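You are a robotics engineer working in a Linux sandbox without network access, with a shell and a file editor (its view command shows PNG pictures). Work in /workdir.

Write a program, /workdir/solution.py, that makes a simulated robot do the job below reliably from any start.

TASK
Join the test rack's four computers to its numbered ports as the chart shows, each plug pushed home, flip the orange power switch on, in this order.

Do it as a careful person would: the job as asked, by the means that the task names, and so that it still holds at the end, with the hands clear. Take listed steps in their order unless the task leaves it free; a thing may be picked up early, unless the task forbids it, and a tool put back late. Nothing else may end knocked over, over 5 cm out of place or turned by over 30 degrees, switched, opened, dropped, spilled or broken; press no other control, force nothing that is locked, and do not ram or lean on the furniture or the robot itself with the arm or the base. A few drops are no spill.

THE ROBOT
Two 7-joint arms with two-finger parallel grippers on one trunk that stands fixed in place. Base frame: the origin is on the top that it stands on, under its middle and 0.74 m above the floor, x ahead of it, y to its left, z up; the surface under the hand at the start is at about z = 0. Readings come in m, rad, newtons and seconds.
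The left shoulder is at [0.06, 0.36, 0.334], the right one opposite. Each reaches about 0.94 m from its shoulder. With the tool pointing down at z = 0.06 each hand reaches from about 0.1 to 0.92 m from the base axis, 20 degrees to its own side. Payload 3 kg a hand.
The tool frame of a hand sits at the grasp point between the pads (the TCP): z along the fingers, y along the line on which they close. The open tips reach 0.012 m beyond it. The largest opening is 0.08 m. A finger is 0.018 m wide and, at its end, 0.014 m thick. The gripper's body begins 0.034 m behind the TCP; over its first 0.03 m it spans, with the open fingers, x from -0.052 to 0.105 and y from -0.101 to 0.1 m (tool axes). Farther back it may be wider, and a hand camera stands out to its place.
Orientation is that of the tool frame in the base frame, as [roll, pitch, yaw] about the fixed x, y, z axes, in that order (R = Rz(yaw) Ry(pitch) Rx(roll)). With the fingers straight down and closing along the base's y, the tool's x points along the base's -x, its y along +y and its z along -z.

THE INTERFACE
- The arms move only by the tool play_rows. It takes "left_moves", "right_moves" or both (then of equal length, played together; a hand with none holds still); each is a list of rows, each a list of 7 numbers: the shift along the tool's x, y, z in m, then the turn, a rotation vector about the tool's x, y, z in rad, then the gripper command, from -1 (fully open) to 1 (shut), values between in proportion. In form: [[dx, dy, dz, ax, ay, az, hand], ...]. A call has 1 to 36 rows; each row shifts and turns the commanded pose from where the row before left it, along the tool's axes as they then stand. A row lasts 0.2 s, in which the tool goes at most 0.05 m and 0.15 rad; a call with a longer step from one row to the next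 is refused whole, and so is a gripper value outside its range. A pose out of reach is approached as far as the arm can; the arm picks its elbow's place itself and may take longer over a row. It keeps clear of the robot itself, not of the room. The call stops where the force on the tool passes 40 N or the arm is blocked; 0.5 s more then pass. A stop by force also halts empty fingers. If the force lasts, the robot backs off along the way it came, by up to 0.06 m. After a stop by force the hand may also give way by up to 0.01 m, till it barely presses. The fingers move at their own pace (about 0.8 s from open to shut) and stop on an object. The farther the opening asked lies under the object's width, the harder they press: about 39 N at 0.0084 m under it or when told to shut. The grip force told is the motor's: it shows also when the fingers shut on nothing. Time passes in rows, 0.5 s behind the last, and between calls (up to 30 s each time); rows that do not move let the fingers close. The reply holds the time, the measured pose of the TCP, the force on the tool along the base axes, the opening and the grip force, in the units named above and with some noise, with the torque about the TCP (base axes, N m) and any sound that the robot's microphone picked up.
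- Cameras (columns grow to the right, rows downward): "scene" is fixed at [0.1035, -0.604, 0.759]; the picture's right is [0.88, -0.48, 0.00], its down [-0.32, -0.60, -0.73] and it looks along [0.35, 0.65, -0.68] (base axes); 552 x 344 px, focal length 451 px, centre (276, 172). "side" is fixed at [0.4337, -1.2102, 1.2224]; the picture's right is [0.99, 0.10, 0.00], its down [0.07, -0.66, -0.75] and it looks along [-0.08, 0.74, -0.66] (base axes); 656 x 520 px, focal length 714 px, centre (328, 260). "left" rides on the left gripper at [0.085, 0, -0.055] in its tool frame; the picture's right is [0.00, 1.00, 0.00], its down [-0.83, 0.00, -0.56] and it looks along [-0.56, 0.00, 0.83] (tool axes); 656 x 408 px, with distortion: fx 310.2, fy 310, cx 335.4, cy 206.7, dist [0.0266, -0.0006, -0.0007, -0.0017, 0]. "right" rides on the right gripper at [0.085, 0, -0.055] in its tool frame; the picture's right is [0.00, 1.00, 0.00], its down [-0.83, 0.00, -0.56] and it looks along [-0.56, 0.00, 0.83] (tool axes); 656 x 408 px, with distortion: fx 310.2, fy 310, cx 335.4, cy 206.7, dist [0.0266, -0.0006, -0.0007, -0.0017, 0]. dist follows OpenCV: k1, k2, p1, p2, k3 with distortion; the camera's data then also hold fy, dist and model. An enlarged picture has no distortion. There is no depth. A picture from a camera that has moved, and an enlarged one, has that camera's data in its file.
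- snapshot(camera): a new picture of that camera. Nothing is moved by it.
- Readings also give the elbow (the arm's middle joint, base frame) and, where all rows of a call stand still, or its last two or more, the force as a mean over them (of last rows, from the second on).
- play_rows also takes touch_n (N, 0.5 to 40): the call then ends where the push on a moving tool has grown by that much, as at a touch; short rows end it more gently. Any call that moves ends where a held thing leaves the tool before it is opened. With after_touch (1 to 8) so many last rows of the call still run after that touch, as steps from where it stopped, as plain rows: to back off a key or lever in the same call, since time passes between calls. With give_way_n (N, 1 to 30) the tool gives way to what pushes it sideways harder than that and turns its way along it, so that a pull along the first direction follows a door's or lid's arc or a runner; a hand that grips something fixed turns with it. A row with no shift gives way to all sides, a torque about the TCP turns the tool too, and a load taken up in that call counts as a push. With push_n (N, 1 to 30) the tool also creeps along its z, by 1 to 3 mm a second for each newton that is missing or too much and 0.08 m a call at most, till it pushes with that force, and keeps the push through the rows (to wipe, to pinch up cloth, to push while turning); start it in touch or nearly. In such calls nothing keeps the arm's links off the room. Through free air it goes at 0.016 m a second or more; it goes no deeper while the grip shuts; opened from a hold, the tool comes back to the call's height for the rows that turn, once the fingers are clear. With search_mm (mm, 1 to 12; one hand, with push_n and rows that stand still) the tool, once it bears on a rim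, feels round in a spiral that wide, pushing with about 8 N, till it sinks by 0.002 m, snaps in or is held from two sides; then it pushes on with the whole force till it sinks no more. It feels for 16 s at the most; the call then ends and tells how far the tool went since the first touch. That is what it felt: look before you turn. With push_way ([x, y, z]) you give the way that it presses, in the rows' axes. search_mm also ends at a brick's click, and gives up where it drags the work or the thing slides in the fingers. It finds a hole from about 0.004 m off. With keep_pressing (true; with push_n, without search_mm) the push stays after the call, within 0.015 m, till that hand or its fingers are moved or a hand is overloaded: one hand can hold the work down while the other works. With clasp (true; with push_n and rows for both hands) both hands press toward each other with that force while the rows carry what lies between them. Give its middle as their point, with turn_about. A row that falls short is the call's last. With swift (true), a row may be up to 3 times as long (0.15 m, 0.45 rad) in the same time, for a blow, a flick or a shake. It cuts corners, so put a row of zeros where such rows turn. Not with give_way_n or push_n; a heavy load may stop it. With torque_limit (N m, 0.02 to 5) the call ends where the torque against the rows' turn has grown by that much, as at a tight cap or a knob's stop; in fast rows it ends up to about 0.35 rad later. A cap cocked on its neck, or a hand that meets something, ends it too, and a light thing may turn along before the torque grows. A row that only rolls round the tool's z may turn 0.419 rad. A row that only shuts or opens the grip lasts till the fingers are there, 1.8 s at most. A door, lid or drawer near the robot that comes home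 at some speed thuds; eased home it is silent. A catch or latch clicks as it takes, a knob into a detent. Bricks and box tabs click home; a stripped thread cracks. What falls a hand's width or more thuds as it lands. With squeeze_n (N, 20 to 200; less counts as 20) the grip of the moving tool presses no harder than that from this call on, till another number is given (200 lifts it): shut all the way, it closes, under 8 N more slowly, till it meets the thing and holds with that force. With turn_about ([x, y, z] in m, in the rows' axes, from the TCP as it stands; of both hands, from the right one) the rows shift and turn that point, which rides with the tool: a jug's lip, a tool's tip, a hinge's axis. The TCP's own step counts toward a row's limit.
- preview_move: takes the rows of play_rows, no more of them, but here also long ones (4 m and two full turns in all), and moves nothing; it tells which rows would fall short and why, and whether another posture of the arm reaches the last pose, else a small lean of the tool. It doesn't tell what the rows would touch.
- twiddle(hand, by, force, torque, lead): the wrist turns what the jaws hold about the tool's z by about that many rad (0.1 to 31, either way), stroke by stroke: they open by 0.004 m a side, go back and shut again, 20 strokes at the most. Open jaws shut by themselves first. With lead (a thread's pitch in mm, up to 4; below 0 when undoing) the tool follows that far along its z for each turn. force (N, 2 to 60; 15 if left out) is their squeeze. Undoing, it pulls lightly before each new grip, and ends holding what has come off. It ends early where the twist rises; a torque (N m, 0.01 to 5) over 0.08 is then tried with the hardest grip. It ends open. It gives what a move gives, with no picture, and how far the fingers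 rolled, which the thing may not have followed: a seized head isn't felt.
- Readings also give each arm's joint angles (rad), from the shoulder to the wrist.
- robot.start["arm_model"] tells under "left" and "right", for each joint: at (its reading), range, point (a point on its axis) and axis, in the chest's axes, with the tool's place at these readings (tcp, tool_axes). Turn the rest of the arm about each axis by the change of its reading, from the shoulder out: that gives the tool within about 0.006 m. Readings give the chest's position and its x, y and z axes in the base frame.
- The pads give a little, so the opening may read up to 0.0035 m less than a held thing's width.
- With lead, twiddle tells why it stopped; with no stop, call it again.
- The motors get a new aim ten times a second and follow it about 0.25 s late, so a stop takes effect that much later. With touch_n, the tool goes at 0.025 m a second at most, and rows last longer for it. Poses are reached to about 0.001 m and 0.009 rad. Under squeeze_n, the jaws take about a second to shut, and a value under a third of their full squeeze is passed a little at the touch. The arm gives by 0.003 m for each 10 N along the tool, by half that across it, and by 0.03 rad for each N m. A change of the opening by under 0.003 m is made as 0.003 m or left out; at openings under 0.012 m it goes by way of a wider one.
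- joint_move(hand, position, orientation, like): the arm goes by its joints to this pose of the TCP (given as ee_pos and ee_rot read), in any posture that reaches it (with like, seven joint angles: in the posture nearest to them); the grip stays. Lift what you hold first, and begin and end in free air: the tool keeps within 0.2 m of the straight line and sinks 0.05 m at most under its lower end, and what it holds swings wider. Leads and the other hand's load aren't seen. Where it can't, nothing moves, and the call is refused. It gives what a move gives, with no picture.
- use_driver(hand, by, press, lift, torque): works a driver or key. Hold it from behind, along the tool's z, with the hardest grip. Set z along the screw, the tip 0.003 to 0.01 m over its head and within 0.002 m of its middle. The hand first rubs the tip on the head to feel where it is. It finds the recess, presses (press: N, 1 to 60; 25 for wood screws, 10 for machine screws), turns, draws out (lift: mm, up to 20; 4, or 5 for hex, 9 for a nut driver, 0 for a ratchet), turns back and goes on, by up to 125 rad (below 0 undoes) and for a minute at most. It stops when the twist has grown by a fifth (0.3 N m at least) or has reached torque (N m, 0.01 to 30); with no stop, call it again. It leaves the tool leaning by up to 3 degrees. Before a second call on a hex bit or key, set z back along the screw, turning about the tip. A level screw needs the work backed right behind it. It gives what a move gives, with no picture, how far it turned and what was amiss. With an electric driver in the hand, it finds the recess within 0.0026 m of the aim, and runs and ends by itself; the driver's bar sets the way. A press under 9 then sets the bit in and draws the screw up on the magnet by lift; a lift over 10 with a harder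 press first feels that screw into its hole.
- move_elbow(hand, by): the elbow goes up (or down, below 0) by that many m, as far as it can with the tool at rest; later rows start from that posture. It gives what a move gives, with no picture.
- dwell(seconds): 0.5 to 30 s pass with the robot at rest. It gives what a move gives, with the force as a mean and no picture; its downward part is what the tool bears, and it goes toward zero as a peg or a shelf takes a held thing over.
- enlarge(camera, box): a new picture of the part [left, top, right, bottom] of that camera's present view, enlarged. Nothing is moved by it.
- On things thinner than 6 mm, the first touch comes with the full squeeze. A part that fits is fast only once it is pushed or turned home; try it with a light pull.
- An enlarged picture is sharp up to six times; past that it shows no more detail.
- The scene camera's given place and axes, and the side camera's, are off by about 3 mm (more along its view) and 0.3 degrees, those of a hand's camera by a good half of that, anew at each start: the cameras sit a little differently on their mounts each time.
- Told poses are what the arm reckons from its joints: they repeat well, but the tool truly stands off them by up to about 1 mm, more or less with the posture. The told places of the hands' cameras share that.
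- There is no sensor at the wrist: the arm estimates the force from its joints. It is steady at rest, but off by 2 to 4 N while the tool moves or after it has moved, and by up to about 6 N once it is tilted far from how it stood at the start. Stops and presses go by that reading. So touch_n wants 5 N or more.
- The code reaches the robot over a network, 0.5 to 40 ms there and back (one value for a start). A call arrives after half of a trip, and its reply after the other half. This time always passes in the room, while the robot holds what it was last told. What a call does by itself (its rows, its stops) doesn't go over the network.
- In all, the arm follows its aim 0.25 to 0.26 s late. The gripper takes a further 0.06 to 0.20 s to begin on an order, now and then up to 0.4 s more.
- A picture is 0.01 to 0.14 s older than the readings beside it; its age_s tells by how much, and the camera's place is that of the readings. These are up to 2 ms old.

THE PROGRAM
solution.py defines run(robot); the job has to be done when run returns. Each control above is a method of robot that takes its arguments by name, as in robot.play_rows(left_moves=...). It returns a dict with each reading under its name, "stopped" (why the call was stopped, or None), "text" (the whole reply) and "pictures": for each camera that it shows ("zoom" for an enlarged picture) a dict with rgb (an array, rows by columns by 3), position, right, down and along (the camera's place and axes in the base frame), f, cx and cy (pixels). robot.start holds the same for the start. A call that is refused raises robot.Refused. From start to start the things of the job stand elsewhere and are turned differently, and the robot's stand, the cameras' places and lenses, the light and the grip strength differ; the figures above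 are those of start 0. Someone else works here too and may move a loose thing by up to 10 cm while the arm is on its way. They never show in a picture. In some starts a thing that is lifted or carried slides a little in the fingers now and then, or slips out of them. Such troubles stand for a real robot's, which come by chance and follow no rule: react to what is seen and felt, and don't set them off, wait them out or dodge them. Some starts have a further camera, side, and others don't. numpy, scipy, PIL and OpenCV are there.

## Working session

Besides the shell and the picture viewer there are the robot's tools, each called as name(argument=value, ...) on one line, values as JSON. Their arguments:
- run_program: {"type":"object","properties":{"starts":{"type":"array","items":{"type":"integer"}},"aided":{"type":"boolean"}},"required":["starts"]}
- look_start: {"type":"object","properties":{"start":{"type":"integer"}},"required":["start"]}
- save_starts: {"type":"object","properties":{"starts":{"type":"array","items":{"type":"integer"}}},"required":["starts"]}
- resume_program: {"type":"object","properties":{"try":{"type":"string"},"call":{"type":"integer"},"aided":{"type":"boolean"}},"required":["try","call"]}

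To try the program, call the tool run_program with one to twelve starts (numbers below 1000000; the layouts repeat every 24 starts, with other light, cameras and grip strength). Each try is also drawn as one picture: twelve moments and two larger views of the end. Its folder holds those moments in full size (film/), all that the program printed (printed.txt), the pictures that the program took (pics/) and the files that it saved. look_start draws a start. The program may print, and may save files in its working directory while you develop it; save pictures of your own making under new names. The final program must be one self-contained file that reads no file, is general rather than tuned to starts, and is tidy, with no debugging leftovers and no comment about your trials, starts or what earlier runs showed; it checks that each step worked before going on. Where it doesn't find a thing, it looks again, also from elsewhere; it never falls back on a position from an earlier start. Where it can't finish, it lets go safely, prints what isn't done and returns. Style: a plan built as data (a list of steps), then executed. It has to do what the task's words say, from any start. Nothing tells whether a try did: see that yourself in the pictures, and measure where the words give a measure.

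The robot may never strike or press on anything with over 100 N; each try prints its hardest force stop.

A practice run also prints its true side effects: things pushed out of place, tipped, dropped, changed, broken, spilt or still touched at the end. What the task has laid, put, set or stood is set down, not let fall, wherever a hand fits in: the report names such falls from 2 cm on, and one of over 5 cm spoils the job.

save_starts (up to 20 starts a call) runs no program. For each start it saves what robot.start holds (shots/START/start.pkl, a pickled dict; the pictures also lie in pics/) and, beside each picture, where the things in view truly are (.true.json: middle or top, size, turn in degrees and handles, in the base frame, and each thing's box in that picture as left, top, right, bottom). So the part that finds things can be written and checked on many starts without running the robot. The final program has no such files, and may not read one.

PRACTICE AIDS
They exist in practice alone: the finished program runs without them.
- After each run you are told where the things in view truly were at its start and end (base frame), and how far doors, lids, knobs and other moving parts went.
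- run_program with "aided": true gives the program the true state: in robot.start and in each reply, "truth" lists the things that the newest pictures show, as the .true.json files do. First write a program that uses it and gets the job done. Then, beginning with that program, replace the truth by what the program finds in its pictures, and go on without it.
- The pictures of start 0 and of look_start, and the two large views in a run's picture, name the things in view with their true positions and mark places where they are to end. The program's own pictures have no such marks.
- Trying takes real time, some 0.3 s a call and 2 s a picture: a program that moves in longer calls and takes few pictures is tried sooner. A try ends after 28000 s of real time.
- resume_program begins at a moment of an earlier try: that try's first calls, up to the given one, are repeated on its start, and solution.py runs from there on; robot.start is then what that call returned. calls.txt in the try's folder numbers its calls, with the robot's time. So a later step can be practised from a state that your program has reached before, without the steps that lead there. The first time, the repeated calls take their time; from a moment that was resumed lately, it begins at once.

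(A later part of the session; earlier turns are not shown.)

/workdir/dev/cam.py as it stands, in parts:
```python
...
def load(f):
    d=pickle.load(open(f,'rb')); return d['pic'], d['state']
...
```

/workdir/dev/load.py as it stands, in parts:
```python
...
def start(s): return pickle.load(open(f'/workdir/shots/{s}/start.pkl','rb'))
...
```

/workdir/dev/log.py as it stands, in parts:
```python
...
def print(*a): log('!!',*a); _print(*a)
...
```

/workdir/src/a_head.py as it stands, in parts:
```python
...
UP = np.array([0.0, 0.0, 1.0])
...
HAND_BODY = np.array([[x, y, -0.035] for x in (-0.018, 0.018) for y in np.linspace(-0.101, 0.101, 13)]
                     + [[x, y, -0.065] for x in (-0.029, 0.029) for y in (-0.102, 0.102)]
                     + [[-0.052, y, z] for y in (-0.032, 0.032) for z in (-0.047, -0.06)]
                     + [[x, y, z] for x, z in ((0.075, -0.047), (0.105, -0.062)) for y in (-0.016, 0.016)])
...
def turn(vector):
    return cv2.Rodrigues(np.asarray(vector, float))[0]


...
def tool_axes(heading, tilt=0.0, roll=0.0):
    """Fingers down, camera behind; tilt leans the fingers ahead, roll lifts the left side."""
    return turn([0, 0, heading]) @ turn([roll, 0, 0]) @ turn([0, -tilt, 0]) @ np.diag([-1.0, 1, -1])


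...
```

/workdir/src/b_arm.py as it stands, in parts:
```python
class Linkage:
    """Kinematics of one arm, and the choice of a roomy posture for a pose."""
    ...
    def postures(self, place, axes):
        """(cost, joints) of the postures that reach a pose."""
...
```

View /workdir/start0/pics/000_scene.png

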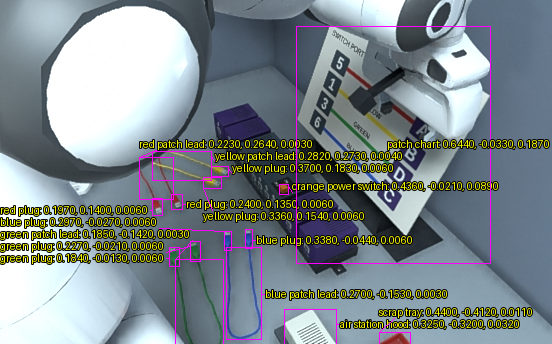

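```bash
cd /workdir; cat dev/log.py; echo ------; cat dev/t_flow.py; echo -----; cat dev/sum.py; echo ----; cat dev/vm.py; echo ----; cat dev/mkexp.py; echo ----; cat dev/layouts.py; nproc; ls runs; ls shots
```

```text
# ---- development wrapper ----
import pickle, builtins, traceback
_LOG=open('log.txt','w'); _N=[0]; _print=builtins.print
def log(*a): _print(*a,file=_LOG,flush=True)
def print(*a): log('!!',*a); _print(*a)
def _truth(arm):
    T=arm.readings.get('truth') or []
    return ' '.join('%s(%.0f,%.0f,%.0f|%s,%s)'%(t['name'][0],*np.array(t['centre'])*1e3,'%.0f'%np.degrees(wrapped(np.radians((t['yaw'] or 0)+90))),t['tilt']) for t in sorted(T,key=lambda t:(t['name'],-t['centre'][0])) if 'plug' in t['name'])
_call=Arm.call
def call(self,control,**kw):
    try: r=_call(self,control,**kw)
    except Trouble as e: log('  REFUSED',self.side[0],e,np.round(kw.get('position',0),3),np.round(kw.get('like',0),2)); raise
    if control not in('snapshot','enlarge','preview_move'):
        ex=[l for l in r['text'].split('\n') if not l.startswith(('left_','right_','time','chest','left joints','right joints','stops so far','stopped'))]
        st=r['stopped'] or ''
        st='TOUCH' if 'as much as was asked' in st else st[:110] and 'STOP '+st[:110]
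        log(f"  {r['time']:.0f} {self.side[0]} {control[:5]}",' '.join('%.1f'%v for v in self.place*1e3),'F',' '.join('%.0f'%v for v in self.force),'w%.1f'%(self.opening*1e3),
              np.round(self.joints,1).tolist() if control=='joint_move' else '',st,*[e[:200] for e in ex])
    return r
Arm.call=call
def _keep(fn,tag):
    def f(self,*a,**k):
        view=fn(self,*a,**k); import sys; name=f'v{_N[0]:03d}_{sys._getframe(1).f_code.co_name}'; _N[0]+=1
        pickle.dump({'rgb':view.rgb,'place':view.place,'axes':view.axes,'focal':view.focal,'centre':view.centre,'distortion':view.distortion,
                 'side':self.side,'tcp':self.place,'tool':self.axes,'opening':self.opening,'truth':self.readings.get('truth'),'args':a,
                 'rack':_JOB and _JOB[0].rack and (_JOB[0].rack.origin,_JOB[0].rack.heading),'seated':_JOB and dict(_JOB[0].seated),'change':self.camera.change},open(name+'.pkl','wb'))
        log('  PIC',name,_truth(self)); return view
    return f
Arm.look=_keep(Arm.look,''); Arm.look_closer=_keep(Arm.look_closer,'')
_JOB=[]
def _fmt(x):
    if isinstance(x,Plug): return '%s(%.0f,%.0f|%.0f|%.2f)'%(x.colour[0],*x.place[:2]*1e3,np.degrees(x.heading),x.score)
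    if isinstance(x,Grasp): return 'G(sk%.1f t%.2f r%.2f a%.0f o%.0f%s)'%(x.skew,x.tilt,x.roll,x.ahead*1e3,x.opening*1e3,' REV'*x.camera_ahead)
    if isinstance(x,Arm): return x.side
    if isinstance(x,Stroke): return 'S(%.1f %s->%s top%d)'%(x.cost,(x.first[0]*1e3).round(),(x.last[0]*1e3).round(),x.on_top)
    if isinstance(x,Rack): return 'Rack(%.1f,%.1f,%.4f)'%(*x.origin[:2]*1e3,x.heading)
    if isinstance(x,(list,tuple)): return '['+' '.join(map(_fmt,x))+']'
    if isinstance(x,np.ndarray): return ('rot'+str(Rotation.from_matrix(x).as_rotvec().round(3)) if x.shape==(3,3) else str(x.round(4)) if x.size<=3 else '.')
    if isinstance(x,float): return '%.4f'%x
    return str(x)[:60] if isinstance(x,(str,int,dict,type(None))) else '.'
def _trace(owner,name,args=True,result=True):
    fn=getattr(owner,name) if owner else globals()[name]
    def f(*a,**k):
        if owner is Job and not _JOB: _JOB.append(a[0])
        if args: log('>',name,*[_fmt(x)[:90] for x in a[1:] if not (isinstance(x,list) and x and isinstance(x[0],Plug))])
        r=fn(*a,**k)
        if result: log('<',name,_fmt(r))
        return r
    f.__name__=name
    setattr(owner,name,f) if owner else globals().__setitem__(name,f)
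for _n in 'get_ready locate_rack read_wiring make_room shift draw_back plug_in take insert switch_on check_plugs push_again'.split():
    if hasattr(Job,_n): _trace(Job,_n,True,False)
for _n in 'loose_plugs spot_switch carry'.split():
    if hasattr(Job,_n): _trace(Job,_n,False,True)
for _n in 'held_plug find_rack fit_rack read_chart'.split(): _trace(None,_n,False,True)
_trace(Sight,'standing_out',False,True)
_run=run
def run(robot):
    try: _run(robot)
    except Exception: print(traceback.format_exc())
    if _JOB: log('END',_JOB[0].seated); _print('END',len(_JOB[0].seated),'seated, t=%.0f'%_JOB[0].arm.readings['time'])
------
"""offline flow test: ideal kinematics, stubbed perception"""
__name__='x'
exec(open('/workdir/dev/layouts.py').read())
import traceback
W={'yellow': (1, 2), 'blue': (8, 7), 'green': (9, 4),'red': (0, 6)}
VERB='-v' in sys.argv
class Fake:
    class Refused(Exception): pass
    def __init__(s,n):
        s.start=start(n); s.r={k:v for k,v in s.start.items() if k not in('pictures','truth')}; s.r['text']=''; s.r['stopped']=None; s.calls=0; s.K={a:Linkage(s.start,a) for a in('left','right')}; s.worst=0
    def set(s,side,p,R,j=None):
        s.r[side+'_ee_pos']=list(p); s.r[side+'_ee_rot']=list(Rotation.from_matrix(R).as_euler('xyz'))
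        if j is None:
            j=s.K[side].solve(np.array(s.r[side+'_joint angles']),p,R)
            if j is None: print('   !! line unreachable',side,p); j=s.r[side+'_joint angles']
        s.r[side+'_joint angles']=list(j)
    def joint_move(s,hand,position,orientation,like):
        s.calls+=1; s.set(hand,np.array(position),Rotation.from_euler('xyz',orientation).as_matrix(),like); return dict(s.r,text='')
    def play_rows(s,left_moves=None,right_moves=None,**o):
        s.calls+=1; side='left' if left_moves else 'right'; rows=left_moves or right_moves
        p=np.array(s.r[side+'_ee_pos']); R=Rotation.from_euler('xyz',s.r[side+'_ee_rot']).as_matrix()
        assert len(rows)<=36
        for r in rows:
            assert np.linalg.norm(r[:3])<=.05 and np.linalg.norm(r[3:6])<=.15 and abs(r[6])<=1,r
            p=p+R@r[:3]; R=R@turn(r[3:6])
        if 'search_mm' in o: p=p+R@np.array(o['push_way'])*0.0085
        s.set(side,p,R); s.r[side+'_width']=max(0.013 if s.job.set_down_at is not None else 0,(1-rows[-1][6])*.04)
        return dict(s.r,text='snap' if 'search_mm' in o else '')
def run_one(s):
    rack,P=layout(s); F=Fake(s); job=Job(F); F.job=job; ev=[]
    class S:
        def __init__(self,v=None): pass
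        def cover(self,pts): return np.zeros(len(pts))
        def plugs(self,*a): return P
    globals()['Sight']=S; globals()['held_plug']=lambda v,c,m,a:(m,a)
    Arm.look=lambda self:None; Arm.look_closer=lambda self,*a:None
    def loose(colours):
        job.arm.travel(job.rack.point(-0.1,0, 0.27), tool_axes(job.rack.heading, -0.42), job.room); job.arm.set_opening(0.08); job.sight=S()
        return sorted(P,key=lambda p:-p.place[0])
    job.loose_plugs=loose
    take=job.take; cur=[None]
    def take2(plug,*a):
        cur[0]=plug; g=a[-1]; take(plug,*a); cur.append(job.set_down_at[0]); ev.append('%s%s%s'%(plug.colour[0],'L'*(job.arm.side=='left'),'r'*g.camera_ahead))
        if VERB: print('  take',plug.colour,rack.local(plug.place),np.degrees(plug.heading).round(),job.arm.side,g)
    job.take=take2
    lg=job.let_go
    def lg2():
        if job.set_down_at is not None: cur[0].place=cur[0].place+(job.set_down_at[0]-cur[-1])*[1,1,0]; ev[-1]='('+ev[-1]+')'
        lg()
    job.let_go=lg2
    rel=job.release
    def rel2(): P.remove(cur[0]); rel()
    job.release=rel2
    db=job.draw_back
    def db2(st,post):
        db(st,post); tip=st.first[0]+st.first[1]@[0,0,.012]; d=(st.last[0]-st.first[0])*[1,1,0]; u=d/np.linalg.norm(d)
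        p=min(P,key=lambda p:p.distance(tip+0.018*u))
        if st.swept is None: q=p.shifted(0.04*u)
        elif st.on_top: q=p.pushed(0.012*u)
        else:
            q=next(q for l in np.arange(0.018,.2,.003) if within_reach(q:=p.pushed(l*u),rack))
        p.place,p.heading=q.place,q.heading; ev.append('[%s%s%s]'%(p.colour[0],'L'*(job.arm.side=='left'),'^'*st.on_top+'|'*(st.swept is None)+'!'*len(st.blockers)))
        if VERB: print('  stroke',p.colour,rack.local(p.place),d,st.cost)
    job.draw_back=db2
    job.get_ready(); job.arm.travel(np.array([0.29, .05, 0.17]), tool_axes(0, 0.25), job.room); job.rack=rack; job.wiring=W
    for a in ((-0.1, 0.14, 0.125), (-0.1, -0.14, 0.125), (-0.14, 0, 0.2),(-0.125, 0, 0.17)): job.face_rack(*a)
    job.arm.travel(rack.point(-0.055, -.04,.45), tool_axes(rack.heading, 0.35), job.room)
    t=time.time(); und=execute(job,patching(job)[:-2])
    job.face_rack(-0.11, 0, 0.19); job.arm.travel(rack.point(-0.04, 0, 0.24), tool_axes(rack.heading, -0.1), job.room); job.park()
    print(s,'UNDONE' if und else 'ok',' '.join(ev),'calls',F.calls,'%.0fs'%(time.time()-t),flush=True)
ATTEMPTS=1
for s in [int(a) for a in sys.argv[1:] if a!='-v']:
    try: run_one(s)
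    except Exception: print(s,traceback.format_exc()[-900:])
-----
"""one-line-per-action summary of run logs"""
import sys,re
for f in sys.argv[1:]:
    out=[]; push=0
    for l in open(f+'/log.txt'):
        l=l.rstrip()
        if l.startswith('> draw_back'): out.append('[%s]'%('^' if 'top1' in l else 's'))
        elif l.startswith('> take'):
            m=re.search(r'take (\w)\S+ (\w+) .*G\(sk(\S+) t(\S+) r(\S+) a(\S+) o\d+( REV)?',l)
            out.append(m[1]+'L'*(m[2]=='left')+'r'*bool(m[7])+(':sk'+m[3])*(float(m[3])!=0)+(':t'+m[4])*(float(m[4])>.1)+':roll'*(float(m[5])!=0)+(':a'+m[6])*(m[6]!='-3'))
        elif l.startswith('< carry True'): out[-1]='('+out[-1]+')'
        elif l.startswith('PIC',2): pic=l.split()[1][:4]
        elif l.startswith('< held_plug'):
            m=re.search(r'rot\[\s*(\S+)\s+(\S+)',l); out[-1]+='@none' if not m else ('@%.2f'%-float(m[2]))*(abs(float(m[2]))>.035)
        elif l.startswith('> insert'): push=0
        elif l.startswith('!!'): out.append('\n   !!%s %s\n  '%(pic,l[3:100]))
        elif l.startswith('END'): out.append('END%d'%l.count(':'))
        elif 'REFUSED' in l: out.append('REFUSED')
        elif re.match(r'  \d+ [rl] ',l):
            if 'since the first touch' in l: push+=1
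            if 'heard' in l: out.append('<%s%s>'%(l.split('heard:')[1].strip()[:20].replace('snap','ok'),push if push>1 else ''))
            if 'STOP' in l and 'first touch' not in l and 'sank' not in l: out.append('\n   STOP@%s %s\n  '%(pic,l[:150]))
    print(f.split('/')[-1],' '.join(out))
----
import sys
exec(open('/workdir/dev/load.py').read())
import os
if os.path.exists("/workdir/tmp/"+sys.argv[1]+".png"): os.remove("/workdir/tmp/"+sys.argv[1]+".png")
out=sys.argv[1]; cols=int(sys.argv[2]); ims=[]
for f in sys.argv[3:]:
    v,d=vload(f); im=cv2.resize(v.rgb,(656,408)).copy(); cv2.putText(im,f.split('/')[-2][3:]+' '+f.split('/')[-1][:-4],(5,18),0,0.55,(255,255,255),1); ims.append(im)
while len(ims)%cols: ims.append(ims[0]*0)
show(out,np.vstack([np.hstack(ims[i:i+cols]) for i in range(0,len(ims),cols)]))
----
"""mkexp.py exp.py start : solution.py = src + log + embedded start + experiment (for resume_program)"""
import sys,pickle,base64,glob,zlib,numpy as np
st=pickle.load(open(f'/workdir/shots/{sys.argv[2]}/start.pkl','rb'))
st={k:v for k,v in st.items() if k!='truth'}
st['pictures']={k:{kk:(vv.tolist() if isinstance(vv,np.ndarray) and kk!='rgb' else vv) for kk,vv in v.items()} for k,v in st['pictures'].items() if k in('left','right')}
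for v in st['pictures'].values(): v['rgb']=(v['rgb'].shape,v['rgb'].tobytes())
blob=base64.b64encode(zlib.compress(pickle.dumps(st))).decode()
s=''.join(open(f).read() for f in sorted(glob.glob('/workdir/src/[a-z]_*.py')))+open('/workdir/dev/log.py').read()
s+=f'''
import base64,zlib
def resumed(robot):
    st=pickle.loads(zlib.decompress(base64.b64decode("{blob}")))
    for v in st['pictures'].values():
        v['rgb']=np.frombuffer(v['rgb'][1],np.uint8).reshape(v['rgb'][0])
        for k in ('position','right','down','along'): v[k]=np.array(v[k])
    class R:
        start=st; Refused=robot.Refused
        def __getattr__(self,n): return getattr(robot,n)
    job=Job(R()); _JOB.append(job)
    job.arm.readings.update(robot.start)
    job.arm.call('dwell',seconds=0.5)
    for arm in job.arms: arm.aim_at_present_pose(); arm.grip=1.0 if arm.opening<0.016 else float(1-arm.opening/0.04)
    return job
def true_plugs(arm,colour=''):
    return [t for t in arm.readings['truth'] if 'plug' in t['name'] and colour in t['name']]
'''+open(sys.argv[1]).read()
open('/workdir/solution.py','w').write(s)
----
exec(open('/workdir/dev/load.py').read())
LAY=pickle.load(open('/workdir/tmp/L.pkl','rb'))
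def layout(s):
    T=LAY[s]; sw=[t for t in T if 'switch' in t[0]]
    sw=sw[0][1]; rack=Rack(np.array([sw[0]-0.021,sw[1]+0.0865,0]),0.0)
    return rack,[Plug(t[0].split()[0],np.array(t[1]),wrapped(np.radians(float(t[2])+90)),1) for t in T if 'plug' in t[0]]
COL={'red':(220,40,40),'yellow':(200,170,0),'green':(30,160,50),'blue':(40,80,220)}
def draw(rack,P,title='',k=850):
    im=np.full((int(0.30*k),int(0.6*k),3),235,np.uint8)
    px=lambda p:np.round(np.stack([(0.3-(p[...,1]-rack.origin[1]))*k,(0.43-p[...,0])*k],-1)).astype(np.int32)
    cv2.line(im,px(rack.point(0,.25,0)),px(rack.point(0,-.25,0)),(0,0,0),2); cv2.line(im,px(rack.point(-.108,.3,0)),px(rack.point(-.108,-.3,0)),(180,180,180),1)
    for j in range(10): cv2.circle(im,px(rack.jack(j)),3,(90,0,120),-1)
    for y in (.36,-.36): cv2.circle(im,px(np.array([.06,y,0])),int(.33*k),(150,200,200),1)
    for p in P:
        cv2.fillPoly(im,[px(p.points([-.0175,-.01,.0105,.0105,-.01,-.0175],[.003,.007,.007,-.007,-.007,-.003]))],COL[p.colour])
        cv2.polylines(im,[px(p.points([.0105,.0235,.0235,.0105],[.006,.006,-.006,-.006]))],True,(90,90,90))
        cv2.polylines(im,[px(p.points([-.0175,-.1]))],False,COL[p.colour],2)
    cv2.putText(im,title,(4,im.shape[0]-8),0,0.5,(0,0,0),1); im[-1]=0; im[:,-1]=0
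    return im
if __name__=='__main__':
    ims=[draw(*layout(s),f'{s} yc={layout(s)[0].origin[1]:.3f} n={len(layout(s)[1])}',640) for s in range(24)]
    show('a',np.vstack([np.hstack(ims[i*4:i*4+4]) for i in range(6)]))
2
003_start0
004_start0
005_start0
006_start0
007_start0
008_start0
009_start22
010_start0
010_start1
011_start14
012_start14
013_start18
013_start2
013_start8
013_start9
014_start0
014_start14
014_start2
015_start0
016_start14
017_start0
017_start14
017_start4
018_start0
018_start17
018_start4
018_start6
019_start0
020_start0
021_start25
021_start26
021_start27
021_start29
021_start31
021_start32
021_start33
021_start34
023_start34
024_start34
025_start34
026_start34
0
1
10
11
12
13
14
15
16
17
18
19
2
20
21
22
23
29
3
32
34
4
5
6
7
8
9
```

```bash
cd /workdir; python dev/sum.py runs/021_* runs/018_* | cut -c1-420; cat dev/load.py; python dev/layouts.py
```

```text
021_start25 [s] (b) [s] (r:t0.25) [s] (y) [s] yr <ok> b <ok> g@0.05 <ok> rr <ok> (r) (r:sk0.2:roll) (r:sk0.4:roll) yr <ok> (gL) (gL) b <ok> g:roll <ok2> rr:roll <ok2> <click3> END8
021_start26 [s] (b) [s] (y:roll) [s] yr <ok> b <ok> g <ok> rr:sk0.2:t0.25:a1 <ok2> (y:sk0.2:a20) (r) yr <ok> (g) b <ok> g <ok> rr <ok> <click> END8
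021_start27 [s] (y) [s] (b) [s] (b) g (REFUSED) [s] yr <ok> (b:sk-0.2:a20) (b:a20) b <ok> g <ok> rr:t0.25 <ok> (y:sk0.2:t0.25:a20) (r:sk-0.2) yr <ok> b <ok> g:sk0.2:roll <ok2> rr <ok> <click> END8
021_start29 (b:roll) [s] (y:sk-0.2:a1) (b) (r) [s] yr@0.07 <ok> b@0.08 <ok> g:a-7@0.08 <ok> rr:sk-0.2:t0.25:a-7@0.43 
   !!v030 plug the red lead into its computer: the red plug did not go home
   rr:t0.25 
   !!v036 plug the red lead into its computer: the red plug did not go home
   (r) rr:sk0.2 
   !!v046 plug the red lead into its computer: the red plug does not lie as it was seen
   rr 
   !!v051 plug the red lead into its computer: the red plug does not lie as it was seen
   
   !!v051 Not done: plug the red lead into its computer; plug the yellow lead into its port; plug the blue 
   END3
021_start31 b 
   STOP@v009   32 r play_ 291.6 -51.2 73.4 F 1 -1 -1 w0.0  STOP stopped in row 5 (right hand): the held thing left the tool; the commanded pose is now the measured
   
   !!v009 make room: the blue plug is not held by its sides
   (b) (g) [s] (y) [s] yr:t0.25 <ok> b@0.06 <ok> g <ok> rr:roll 
   !!v030 plug the red lead into its computer: the red plug did not go home
   rr <ok> (rr) (r) yr <ok> (g) b <ok> g <ok> rr <ok> <click> END8
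021_start32 [s] (b) [s] (rr:sk0.2) [s] (y:roll) [s] yr@0.08 <ok> b@0.20 <ok> g <ok> rr:sk-0.2:a1 <ok> yr:sk-0.2:roll:a-7 
   !!v032 plug the yellow lead into its port: the yellow plug is not held by its sides
   yr:sk-0.4:t0.45:roll 
   STOP@v034   369 r play_ 234.5 252.7 22.6 F 0 2 1 w0.0  STOP stopped in row 1 (right hand): the force on the tool passed its limit at 40 N (the readings are from
   
   !!v034 plug the yellow lead into its port: the yellow plug is not held by its sides
   y:sk-0.2:roll:a20 REFUSED REFUSED REFUSED REFUSED REFUSED REFUSED 
   !!v035 plug the yellow lead into its port: the arm finds no way to that pose
   y:sk-0.2:t0.25:roll:a20 REFUSED REFUSED REFUSED REFUSED REFUSED REFUSED 
   !!v036 plug the yellow lead into its port: the arm finds no way to that pose
   
   !!v036 Not done: plug the yellow lead into its port; plug the blue lead into its port; plug the green le
   END4
021_start33 (g:roll) [s] (bL) (bL) (b) (b) (b) (b) (b) [s] (y:roll) [s] (b:sk-0.2:t0.25) yr <ok> b <ok> g <ok> rr:t0.25 <ok> yr <ok> (gL:t0.25) b <ok> g REFUSED REFUSED REFUSED <ok> rr@0.11 <ok> <click> END8
021_start34 (r) [s] (y) [s] (b:roll) [s] yr:t0.25 <ok2> b <ok> g <ok> rr:t0.25 <ok> [s] yr <ok> [s] g 
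   !!v036 plug the blue lead into its port: the green plug is not held by its sides
   g 
   !!v038 plug the blue lead into its port: the green plug is not held by its sides
   g 
   !!v040 plug the blue lead into its port: the green plug is not held by its sides
   g 
   !!v042 plug the blue lead into its port: the green plug is not held by its sides
   
   !!v042 Not done: plug the blue lead into its port; plug the green lead into its port; plug the red lead 
   END5
018_start0 [s] (y:t0.25) (y:t0.25) [^] (b) [s] (y:t0.25:roll) yr@0.04 <ok> b <ok> g <ok> rr:sk0.2:a-7 <ok> (r) yr 
   !!v035 plug the yellow lead into its port: the yellow plug is not held by its sides
   yr 
   !!v037 plug the yellow lead into its port: the yellow plug is not held by its sides
   y 
   !!v039 plug the yellow lead into its port: the yellow plug is not held by its sides
   
   !!v039 Not done: plug the yellow lead into its port; plug the blue lead into its port; plug the green le
   END4
018_start17 [s] (b) (b) [s] (y:t0.25:roll) [s] yr <ok> b <ok> (b) [s] gLr:t0.25@0.05 <ok2> rr:sk-0.2:a1 <ok> yr <ok> (gL:t0.25) (gL:t0.25) b <ok> (r:t0.25) g REFUSED REFUSED REFUSED 
   !!v045 plug the green lead into its port: the arm finds no way to that pose
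   g REFUSED REFUSED REFUSED 
   !!v046 plug the green lead into its port: the arm finds no way to that pose
   (g:sk0.2:roll) g:roll <ok2> rr <ok> <click> END8
018_start4 (b) [s] (b) [s] g (REFUSED) [^] (r) [s] (y) [s] yr <ok> b <ok> g <ok2> rr@0.04 <ok> (r:sk0.4:roll) yr@0.05 <ok> b <ok> g:roll <ok2> rr:roll <ok> <click> END8
018_start6 [s] (y) [^] (b) [s] yr:t0.25@0.04 <ok2> b <ok> g REFUSED REFUSED <ok> rr <ok2> yr <ok> (gL) b <ok> gLr <ok> rr <ok2> <click3> END8
import pickle, glob, sys, time
import numpy as np
np.set_printoptions(precision=3, suppress=True, linewidth=170)
for f in sorted(glob.glob('/workdir/src/[a-z]_*.py')): exec(compile(open(f).read(), f, 'exec'))
def start(s): return pickle.load(open(f'/workdir/shots/{s}/start.pkl','rb'))
def vload(f):
    d=pickle.load(open(f,'rb')); v=View.__new__(View)
    for k in ('rgb','place','axes','focal','centre','distortion'): setattr(v,k,d[k])
    return v,d
def show(name,im): cv2.imwrite('/workdir/tmp/'+name+'.png', im[:,:,::-1] if im.ndim==3 else im)
```

View /workdir/tmp/a.png

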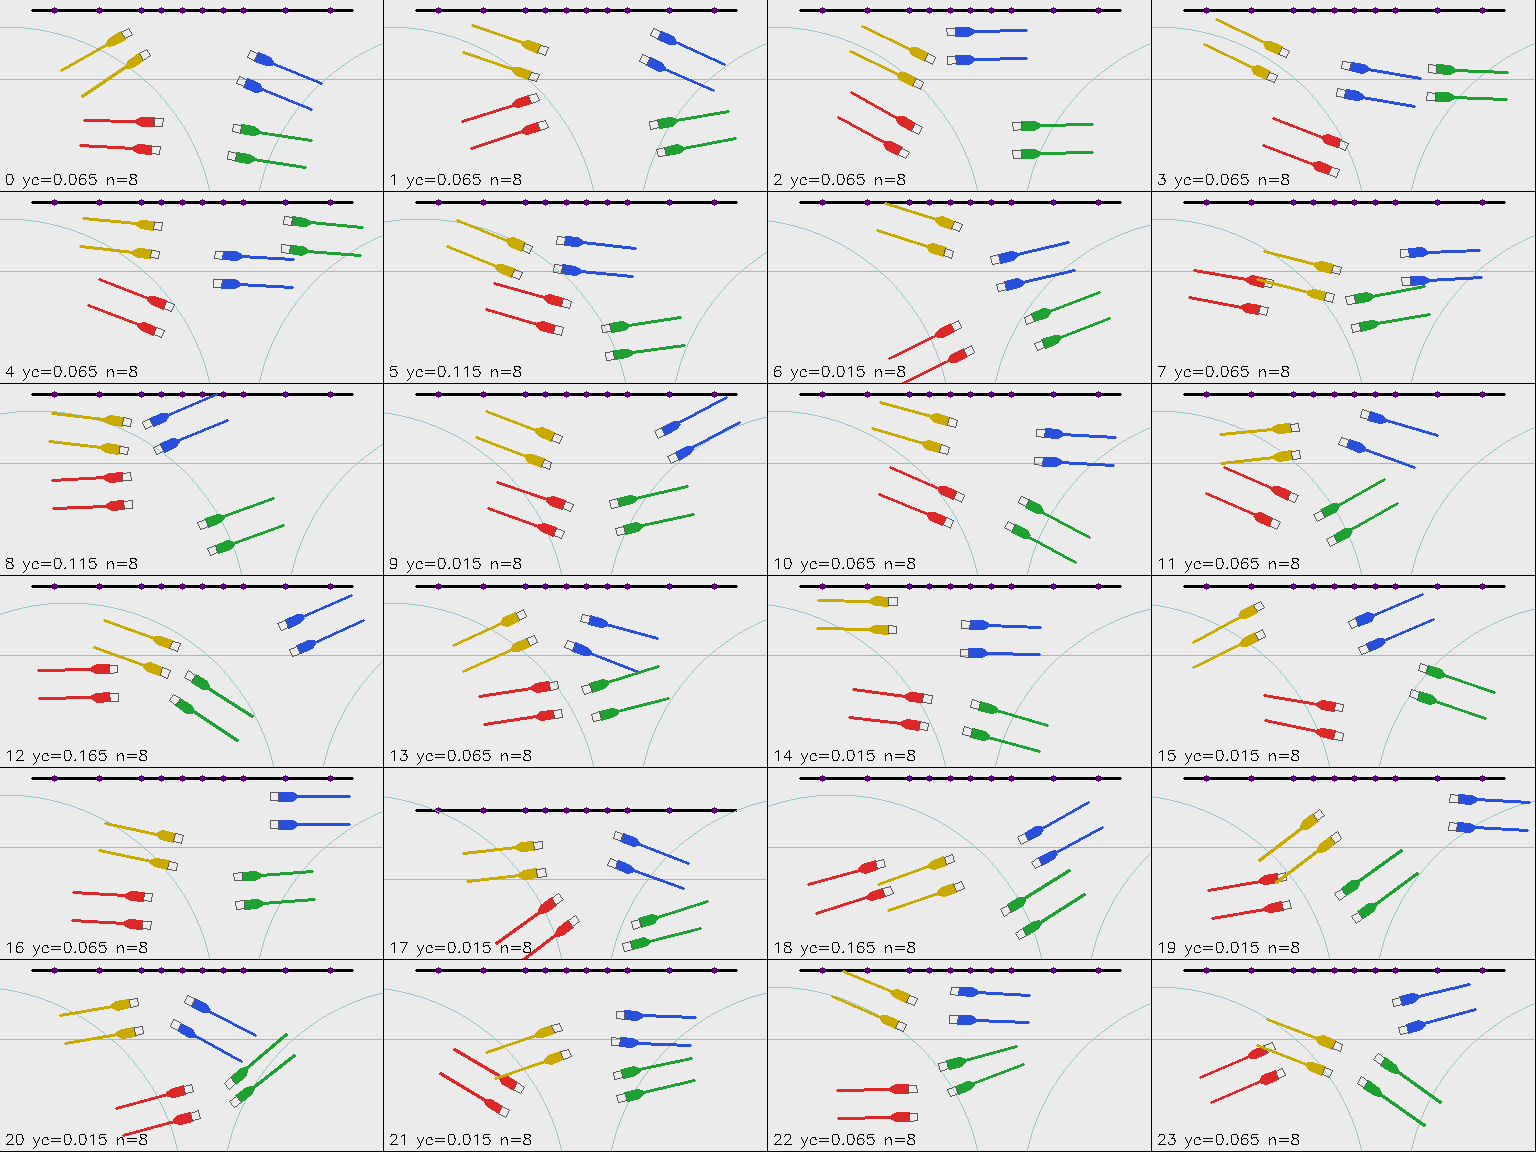

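```bash
cd /workdir; cat dev/e16.py; echo ------; cat dev/e17.py; echo -----; cat runs/025_start34/log.txt | cut -c1-220 | head -70
```

```text
def run(robot):
    job=resumed(robot); arm=job.arm; job.rack=rack=Rack(np.array([0.41535,0.06407,0]),-0.0008)
    job.seated={1: 'yellow', 8: 'blue', 9: 'green', 0: 'red', 2: 'yellow'}
    def find():
        ps=job.loose_plugs(['green']); return [p for p in ps if p.colour=='green'][0],ps
    p,ps=find()
    heading=p.heading+np.pi/2; ahead=level(heading)
    def pose(pt,h):
        pl,ax=edge_pose(pt,h,heading,0.15); return pl,ax@turn(np.pi*UP)
    arm.set_opening(0)
    pl,ax=pose(p.points(0.002),0.014)
    arm.travel(raised(pl),ax,job.room)
    q=Sight(arm.look()).fit(replace(p,place=p.place+0.001*UP)); log('refit',_fmt(q))
    mid=q.points(0.002)
    pl,ax=pose(mid,0.014)
    arm.line(pl+0.008*UP); arm.line(pl-0.0025*UP,step=0.002)
    top=arm.aim.copy(); log('touch at',top-pl)
    R=np.hypot(.006,.014); a0=-np.arctan2(.006,.014)
    for a in np.linspace(a0,0.9,6)[1:]:
        arm.line(top+R*(np.sin(a)-np.sin(a0))*ahead+R*(np.cos(a)-np.cos(a0))*UP,step=0.002)
        arm.look()
    arm.line(arm.aim+0.004*ahead); arm.line(raised(arm.aim))
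    p,ps=find(); arm.look_closer(p.place,110)
------
def run(robot):
    job=resumed(robot); arm=job.arm; job.rack=rack=Rack(np.array([0.41535,0.06407,0]),-0.0008)
    job.seated={1: 'yellow', 8: 'blue', 9: 'green', 0: 'red', 2: 'yellow'}
    job.wiring={'yellow':(1,2),'blue':(8,7),'green':(9,4),'red':(0,6)}
    def find():
        ps=job.loose_plugs(['green']); return [p for p in ps if p.colour=='green'][0],ps
    for far in ((0.175,0.06),(0.17,0.12),(0.17,0.18),(0.17,0.22)):
        p,ps=find()
        arm.look_closer(p.place,110)
        shift=(np.r_[far,0.006]-p.place)*[1,1,0]
        cost,*way=job.best_way(p,ps,lambda g:g.pose(p.shifted(shift)))
        try: job.take(p,*way)
        except Trouble as e: print(e, job.arm.opening)
        else:
            print('flat now'); job.let_go(); break
        pl,ax=job.set_down_at
        job.set_down_at=pl+shift,ax
        job.let_go()
    p,ps=find(); job.arm.look_closer(p.place,110)
-----
  382 r dwell 315.1 63.9 270.3 F 0 1 -0 w79.8  
  383 r joint 315.1 63.9 270.3 F 0 1 -0 w79.8 [0.2, 0.1, 0.7, 2.1, 0.3, 1.2, 0.8] 
  384 r play_ 315.0 63.9 270.3 F 0 1 -0 w79.8  
  PIC v000_loose_plugs b(404,-81,48|0,89) b(264,-59,6|97,90) g(404,-151,48|0,89) g(238,3,7|91,90) r(405,281,48|0,90) r(208,145,6|-84,90) y(404,145,48|0,89) y(404,211,48|0,89)
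< loose_plugs [b(264,-60|97|0.96) g(238,2|89|0.82) r(208,144|-84|0.96)]
  385 r play_ 315.1 63.9 270.2 F 0 0 0 w0.0  
  387 r joint 230.3 4.0 73.7 F 0 3 -0 w0.0 [0.9, 0.2, 0.2, 2.7, 0.3, 0.4, 0.9] 
  PIC v001_run b(404,-81,48|0,89) b(264,-59,6|97,90) g(404,-151,48|0,89) g(238,3,7|91,90) r(405,281,48|0,90) r(208,145,6|-84,90) y(404,145,48|0,89) y(404,211,48|0,89)
refit g(238,2|90|0.96)
  388 r play_ 231.0 4.6 35.2 F 1 2 -1 w0.0  
  390 r play_ 230.9 4.7 27.2 F -2 -1 8 w0.0  
touch at [ 0.      0.     -0.0025]
  391 r play_ 227.8 4.8 28.1 F 0 -2 4 w0.0  
  PIC v002_run b(404,-81,48|0,89) b(264,-59,6|97,90) g(404,-151,48|0,89) g(237,3,8|90,90) r(405,281,48|0,90) r(208,145,6|-84,90) y(404,145,48|0,89) y(404,211,48|0,89)
  392 r play_ 222.9 4.9 27.7 F -0 -1 6 w0.0  
  PIC v003_run b(404,-81,48|0,89) b(264,-59,6|97,90) g(404,-151,48|0,89) g(234,3,9|89,90) r(405,281,48|0,90) r(208,145,6|-84,90) y(404,145,48|0,89) y(404,211,48|0,89)
  392 r play_ 218.8 4.8 26.3 F 1 1 0 w0.0  
  PIC v004_run b(404,-81,48|0,89) b(264,-59,6|97,90) g(404,-151,48|0,89) g(232,3,9|91,90) r(405,281,48|0,90) r(208,145,6|-84,90) y(404,145,48|0,89) y(404,211,48|0,89)
  393 r play_ 215.6 4.7 22.9 F 1 2 -0 w0.0  
  PIC v005_run b(404,-81,48|0,89) b(264,-59,6|97,90) g(404,-151,48|0,89) g(238,3,9|92,90) r(405,281,48|0,90) r(208,145,6|-84,90) y(404,145,48|0,89) y(404,211,48|0,89)
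  394 r play_ 213.0 4.7 20.2 F 0 1 0 w0.0  
  PIC v006_run b(404,-81,48|0,89) b(264,-59,6|97,90) g(404,-151,48|0,89) g(239,3,8|92,90) r(405,281,48|0,90) r(208,145,6|-84,90) y(404,145,48|0,89) y(404,211,48|0,89)
  395 r play_ 208.2 4.8 20.1 F 3 1 -1 w0.0  
  396 r play_ 207.9 4.4 73.5 F -0 1 -1 w0.0  
  398 r joint 315.8 64.1 269.9 F -1 1 -1 w0.0 [0.2, 0.1, 0.7, 2.1, 0.3, 1.2, 0.8] 
  400 r play_ 315.6 64.4 270.1 F -1 1 0 w79.5  
  PIC v007_loose_plugs b(404,-81,48|0,89) b(264,-59,6|97,90) g(404,-151,48|0,89) g(239,3,8|92,90) r(405,281,48|0,90) r(208,145,6|-84,90) y(404,145,48|0,89) y(404,211,48|0,89)
< loose_plugs [b(264,-60|97|0.95) g(239,2|92|0.88) r(209,144|-85|0.96)]
  PIC v008_run b(404,-81,48|0,89) b(264,-59,6|97,90) g(404,-151,48|0,89) g(239,3,8|92,90) r(405,281,48|0,90) r(208,145,6|-84,90) y(404,145,48|0,89) y(404,211,48|0,89)
```

```bash
cd /workdir; ls runs/018_start0/*.pkl | tail -8; python dev/vm.py m 2 runs/025_start34/v000_loose_plugs.pkl runs/025_start34/v008_run.pkl runs/018_start0/v034*.pkl runs/018_start0/v035*.pkl; grep -n "PIC v03[3-5]" runs/018_start0/log.txt | cut -c1-250; cat dev/e15.py; python - <<'E'
import pickle
d=pickle.load(open('/workdir/runs/025_start34/v000_loose_plugs.pkl','rb'))
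for t in d['truth']:
    if 'green' in t['name']: print(t)
E
```

```text
runs/018_start0/v032_loose_plugs.pkl
runs/018_start0/v033_take.pkl
runs/018_start0/v034_loose_plugs.pkl
runs/018_start0/v035_take.pkl
runs/018_start0/v036_loose_plugs.pkl
runs/018_start0/v037_take.pkl
runs/018_start0/v038_loose_plugs.pkl
runs/018_start0/v039_take.pkl
274:  PIC v033_take b(404,-81,48|0,89) b(269,22,6|72,90) g(404,-151,49|0,88) g(184,-13,6|89,90) r(404,281,48|0,89) r(198,142,6|-88,90) y(404,211,48|0,89) y(295,131,7|-162,90)
290:  PIC v034_loose_plugs b(404,-81,48|0,89) b(269,22,6|72,90) g(404,-151,49|0,88) g(184,-13,6|89,90) r(404,281,48|0,89) r(167,137,6|-100,90) y(404,211,48|0,89) y(295,131,7|-162,90)
295:  PIC v035_take b(404,-81,48|0,89) b(269,22,6|72,90) g(404,-151,49|0,88) g(184,-13,6|89,90) r(404,281,48|0,89) r(167,137,6|-100,90) y(404,211,48|0,89) y(295,131,7|-162,90)
def run(robot):
    job=resumed(robot); arm=job.arm; job.rack=rack=Rack(np.array([0.4145,0.065,0]),0.0)
    job.seated={1:'yellow',8:'blue',9:'green',0:'red'}
    job.wiring={'yellow':(1,2),'blue':(8,7),'green':(9,4),'red':(0,6)}
    def find():
        ps=job.loose_plugs(['yellow']); return [p for p in ps if p.colour=='yellow'][0],ps
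    for far,back in (((0.225,0.07),(0.225,0.07)),((0.22,-0.10),(0.225,0.07))):
        p,ps=find()
        arm.look_closer(p.place,110)
        cost,*way=job.best_way(p,ps,lambda g:g.pose(p.shifted(np.r_[far,0.006]-p.place)))
        try: job.take(p,*way)
        except Trouble as e: print(e)
        else:
            print('flat now'); job.let_go(); break
        a=job.arm
        pl,ax=job.set_down_at
        a.travel(raised(pl+np.r_[far,0.006]-p.place),ax,job.room,slack=0.015)
        job.arms[0].call('snapshot',camera='scene')
        job.set_down_at=pl+(np.r_[back,0.006]-p.place)*[1,1,0],ax
        job.let_go()
    p,ps=find(); arm.look_closer(p.place,110)
{'name': 'green patch lead', 'centre': [0.254, -0.14, 0.025], 'corners': [[0.198, -0.193, 0.036], [0.204, -0.2, 0.021], [0.383, -0.151, 0.049], [0.238, -0.019, 0.007]], 'top_z': 0.049}
{'name': 'green plug', 'centre': [0.404, -0.151, 0.048], 'size': [0.014, 0.012, 0.047], 'yaw': -90.0, 'tilt': 89, 'foot_top_z': [0.042, 0.055]}
{'name': 'green plug', 'centre': [0.238, 0.003, 0.007], 'size': [0.014, 0.012, 0.047], 'yaw': 1.0, 'tilt': 90, 'foot_top_z': [0.0, 0.014]}
```

View /workdir/tmp/m.png

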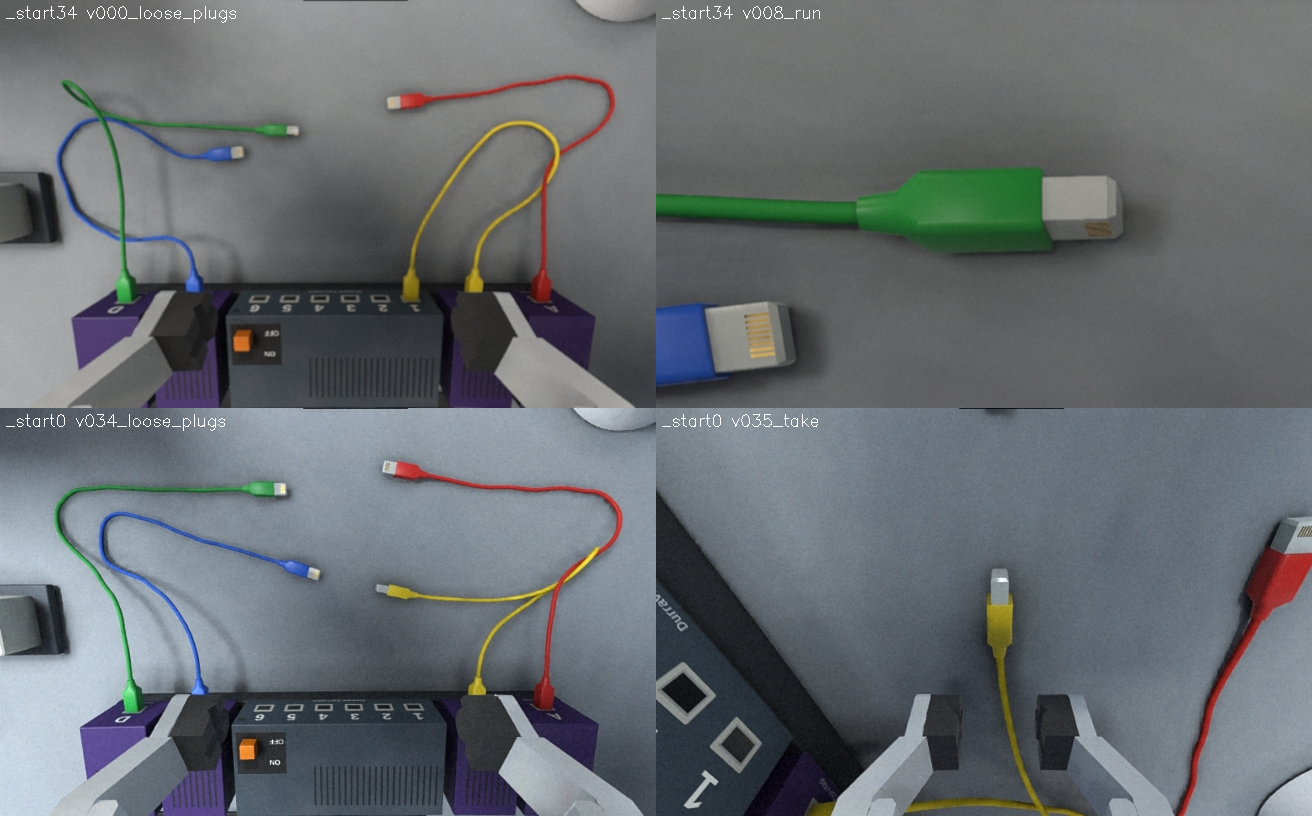

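```bash
cd /workdir; cat > dev/k2.py <<'E'
exec(open('/workdir/dev/load.py').read())
st=start(34); K={a:Linkage(st,a) for a in('left','right')}
for side in K:
  for hd in (0,0.5,1.0,-0.5,-1.0):
    for y in (-0.05,0.07,0.19):
      out=[]
      for roll in (-1.5,-1.2,-0.9,-0.6,0,0.6,0.9,1.2,1.5):
        c=[]
        for rev in (0,1):
            ax=tool_axes(hd,0.05,roll)@turn(np.pi*rev*UP)
            z=0.008-(HAND_BODY@ax.T)[:,2].min(); z=max(z,0.03)
            c.append(min([p[0] for p in K[side].postures(np.array([0.29,y,z]),ax)],default=99))
        out.append('%4.1f/%4.1f'%tuple(min(99,v) for v in c))
      print(side[0],hd,y,' '.join(out))
E
OMP_NUM_THREADS=1 python dev/k2.py
```

```text
l 0 -0.05 99.0/99.0 99.0/99.0 99.0/99.0  2.6/ 2.6  0.4/ 0.3  0.3/ 0.3  0.3/ 0.3  0.4/ 0.3  0.5/ 0.4
l 0 0.07 78.9/85.2 54.6/54.7 99.0/99.0 99.0/99.0  0.5/ 0.5  0.4/ 0.3  0.4/ 0.3  0.4/ 0.4  0.5/ 0.4
l 0 0.19 34.2/75.8 52.4/96.8 51.1/99.0 99.0/99.0  1.2/ 1.3  0.6/ 0.5  0.4/ 0.4  0.4/ 0.4  0.4/ 0.4
l 0.5 -0.05 99.0/99.0 99.0/99.0 99.0/99.0 99.0/99.0  0.4/ 0.3  0.3/ 0.2  0.3/ 0.2  0.3/ 0.3  0.4/ 0.3
l 0.5 0.07 99.0/99.0 99.0/99.0 99.0/99.0 99.0/99.0  0.5/ 0.5  0.3/ 0.3  0.3/ 0.3  0.3/ 0.3  0.4/ 0.3
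l 0.5 0.19 99.0/99.0 99.0/99.0 99.0/99.0 99.0/99.0  1.2/ 1.2  0.4/ 0.3  0.4/ 0.3  0.3/ 0.3  0.3/ 0.3
l 1.0 -0.05 99.0/99.0 99.0/ 6.0 99.0/99.0  2.9/ 2.7  0.6/ 0.3  0.4/ 0.3  0.4/ 0.3  0.4/ 0.3  0.6/ 0.3
l 1.0 0.07 99.0/99.0 99.0/99.0 99.0/99.0 99.0/99.0  0.6/ 0.4  0.4/ 0.3  0.4/ 0.3  0.4/ 0.3  0.4/ 0.3
l 1.0 0.19 99.0/99.0 99.0/99.0 99.0/99.0 99.0/99.0  1.1/ 1.1  0.4/ 0.3  0.3/ 0.3  0.3/ 0.2  0.3/ 0.2
l -0.5 -0.05 13.6/46.1 11.0/28.1  4.3/ 9.0  0.6/ 0.7  0.3/ 0.4  0.4/ 0.4  0.6/ 0.5  0.6/ 0.6  0.8/ 0.8
l -0.5 0.07  5.8/76.3  8.7/56.5  9.0/30.7  4.5/ 6.1  0.5/ 0.5  0.5/ 0.5  0.5/ 0.5  0.6/ 0.5  0.6/ 0.5
l -0.5 0.19  0.8/ 0.9  0.8/ 0.9  1.0/ 1.1  3.9/ 4.1  1.3/ 1.3  0.9/ 0.9  0.8/ 0.7  0.6/ 0.6  0.6/ 0.5
l -1.0 -0.05  0.6/ 0.9  0.6/ 1.0  0.6/ 1.1  0.5/ 0.8  0.3/ 0.4  0.6/ 0.6  0.8/ 0.7  1.3/ 1.3  3.6/ 3.6
l -1.0 0.07  0.5/ 0.7  0.6/ 0.8  0.6/ 0.9  0.7/ 0.9  0.5/ 0.6  0.9/ 0.9  0.8/ 0.8  1.2/ 1.2  3.3/ 3.3
l -1.0 0.19  0.6/ 0.7  0.6/ 0.7  0.6/ 0.7  0.6/ 0.8  1.3/ 1.3  2.8/ 2.8  1.7/ 1.7  1.3/ 1.2  1.1/ 1.0
r 0 -0.05  0.5/ 0.4  0.4/ 0.3  0.3/ 0.3  0.4/ 0.3  0.5/ 0.4 99.0/99.0 99.0/99.0 45.2/45.3 99.0/99.0
r 0 0.07  0.5/ 0.5  0.4/ 0.4  0.3/ 0.3  0.3/ 0.3  0.3/ 0.3  1.5/ 1.5 99.0/99.0 99.0/99.0 99.0/99.0
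r 0 0.19 99.0/99.0 99.0/99.0  0.4/ 0.4  0.3/ 0.3  0.3/ 0.3  0.6/ 0.5 99.0/99.0 99.0/99.0 99.0/99.0
r 0.5 -0.05  0.6/ 0.5  0.6/ 0.6  0.5/ 0.5  0.5/ 0.5  0.4/ 0.5  3.4/ 4.2  9.4/27.1 10.8/52.2  8.4/72.8
r 0.5 0.07  1.7/ 1.7  0.6/ 0.6  0.6/ 0.6  0.4/ 0.4  0.3/ 0.3  0.6/ 0.6  3.0/ 6.5  9.4/23.4 12.7/39.7
r 0.5 0.19 16.4/16.4  6.8/ 6.7  1.5/ 1.5  0.4/ 0.4  0.3/ 0.3  0.5/ 0.5  0.7/ 0.7  1.3/ 3.4  2.8/99.0
r 1.0 -0.05  3.5/ 3.4  1.4/ 1.3  0.8/ 0.7  0.8/ 0.8  0.4/ 0.5  0.7/ 1.0  0.6/ 0.9  0.6/ 0.9  0.6/ 0.8
r 1.0 0.07  3.8/ 3.8  1.2/ 1.2  0.8/ 0.7  0.6/ 0.5  0.3/ 0.4  0.5/ 0.7  0.6/ 1.3  0.6/ 1.1  0.7/ 1.0
r 1.0 0.19 12.8/12.8  4.7/ 4.7  0.9/ 0.9  0.5/ 0.5  0.3/ 0.3  0.4/ 0.6  0.6/ 0.8  0.6/ 1.4  0.7/ 4.0
r -0.5 -0.05  0.3/ 0.3  0.3/ 0.3  0.3/ 0.3  0.3/ 0.3  0.5/ 0.4 99.0/99.0 99.0/99.0 99.0/99.0 99.0/99.0
r -0.5 0.07  0.4/ 0.4  0.3/ 0.3  0.3/ 0.2  0.3/ 0.2  0.4/ 0.3 99.0/99.0 99.0/99.0 99.0/99.0 99.0/99.0
r -0.5 0.19 99.0/99.0 99.0/99.0  0.5/ 0.4  0.4/ 0.3  0.4/ 0.3  0.7/ 0.6 99.0/99.0 99.0/99.0 99.0/99.0
r -1.0 -0.05  0.4/ 0.3  0.4/ 0.3  0.4/ 0.3  0.4/ 0.3  0.6/ 0.4 99.0/99.0 99.0/99.0 99.0/99.0 99.0/99.0
r -1.0 0.07  0.6/ 0.4  0.5/ 0.3  0.4/ 0.3  0.4/ 0.3  0.6/ 0.3  3.1/ 3.0 99.0/ 6.4  9.3/ 3.5 99.0/99.0
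r -1.0 0.19 99.0/99.0 99.0/99.0  0.7/ 0.3  0.6/ 0.3  1.0/ 0.3  4.3/ 4.3 14.7/14.3 13.8/13.0 99.0/99.0
```

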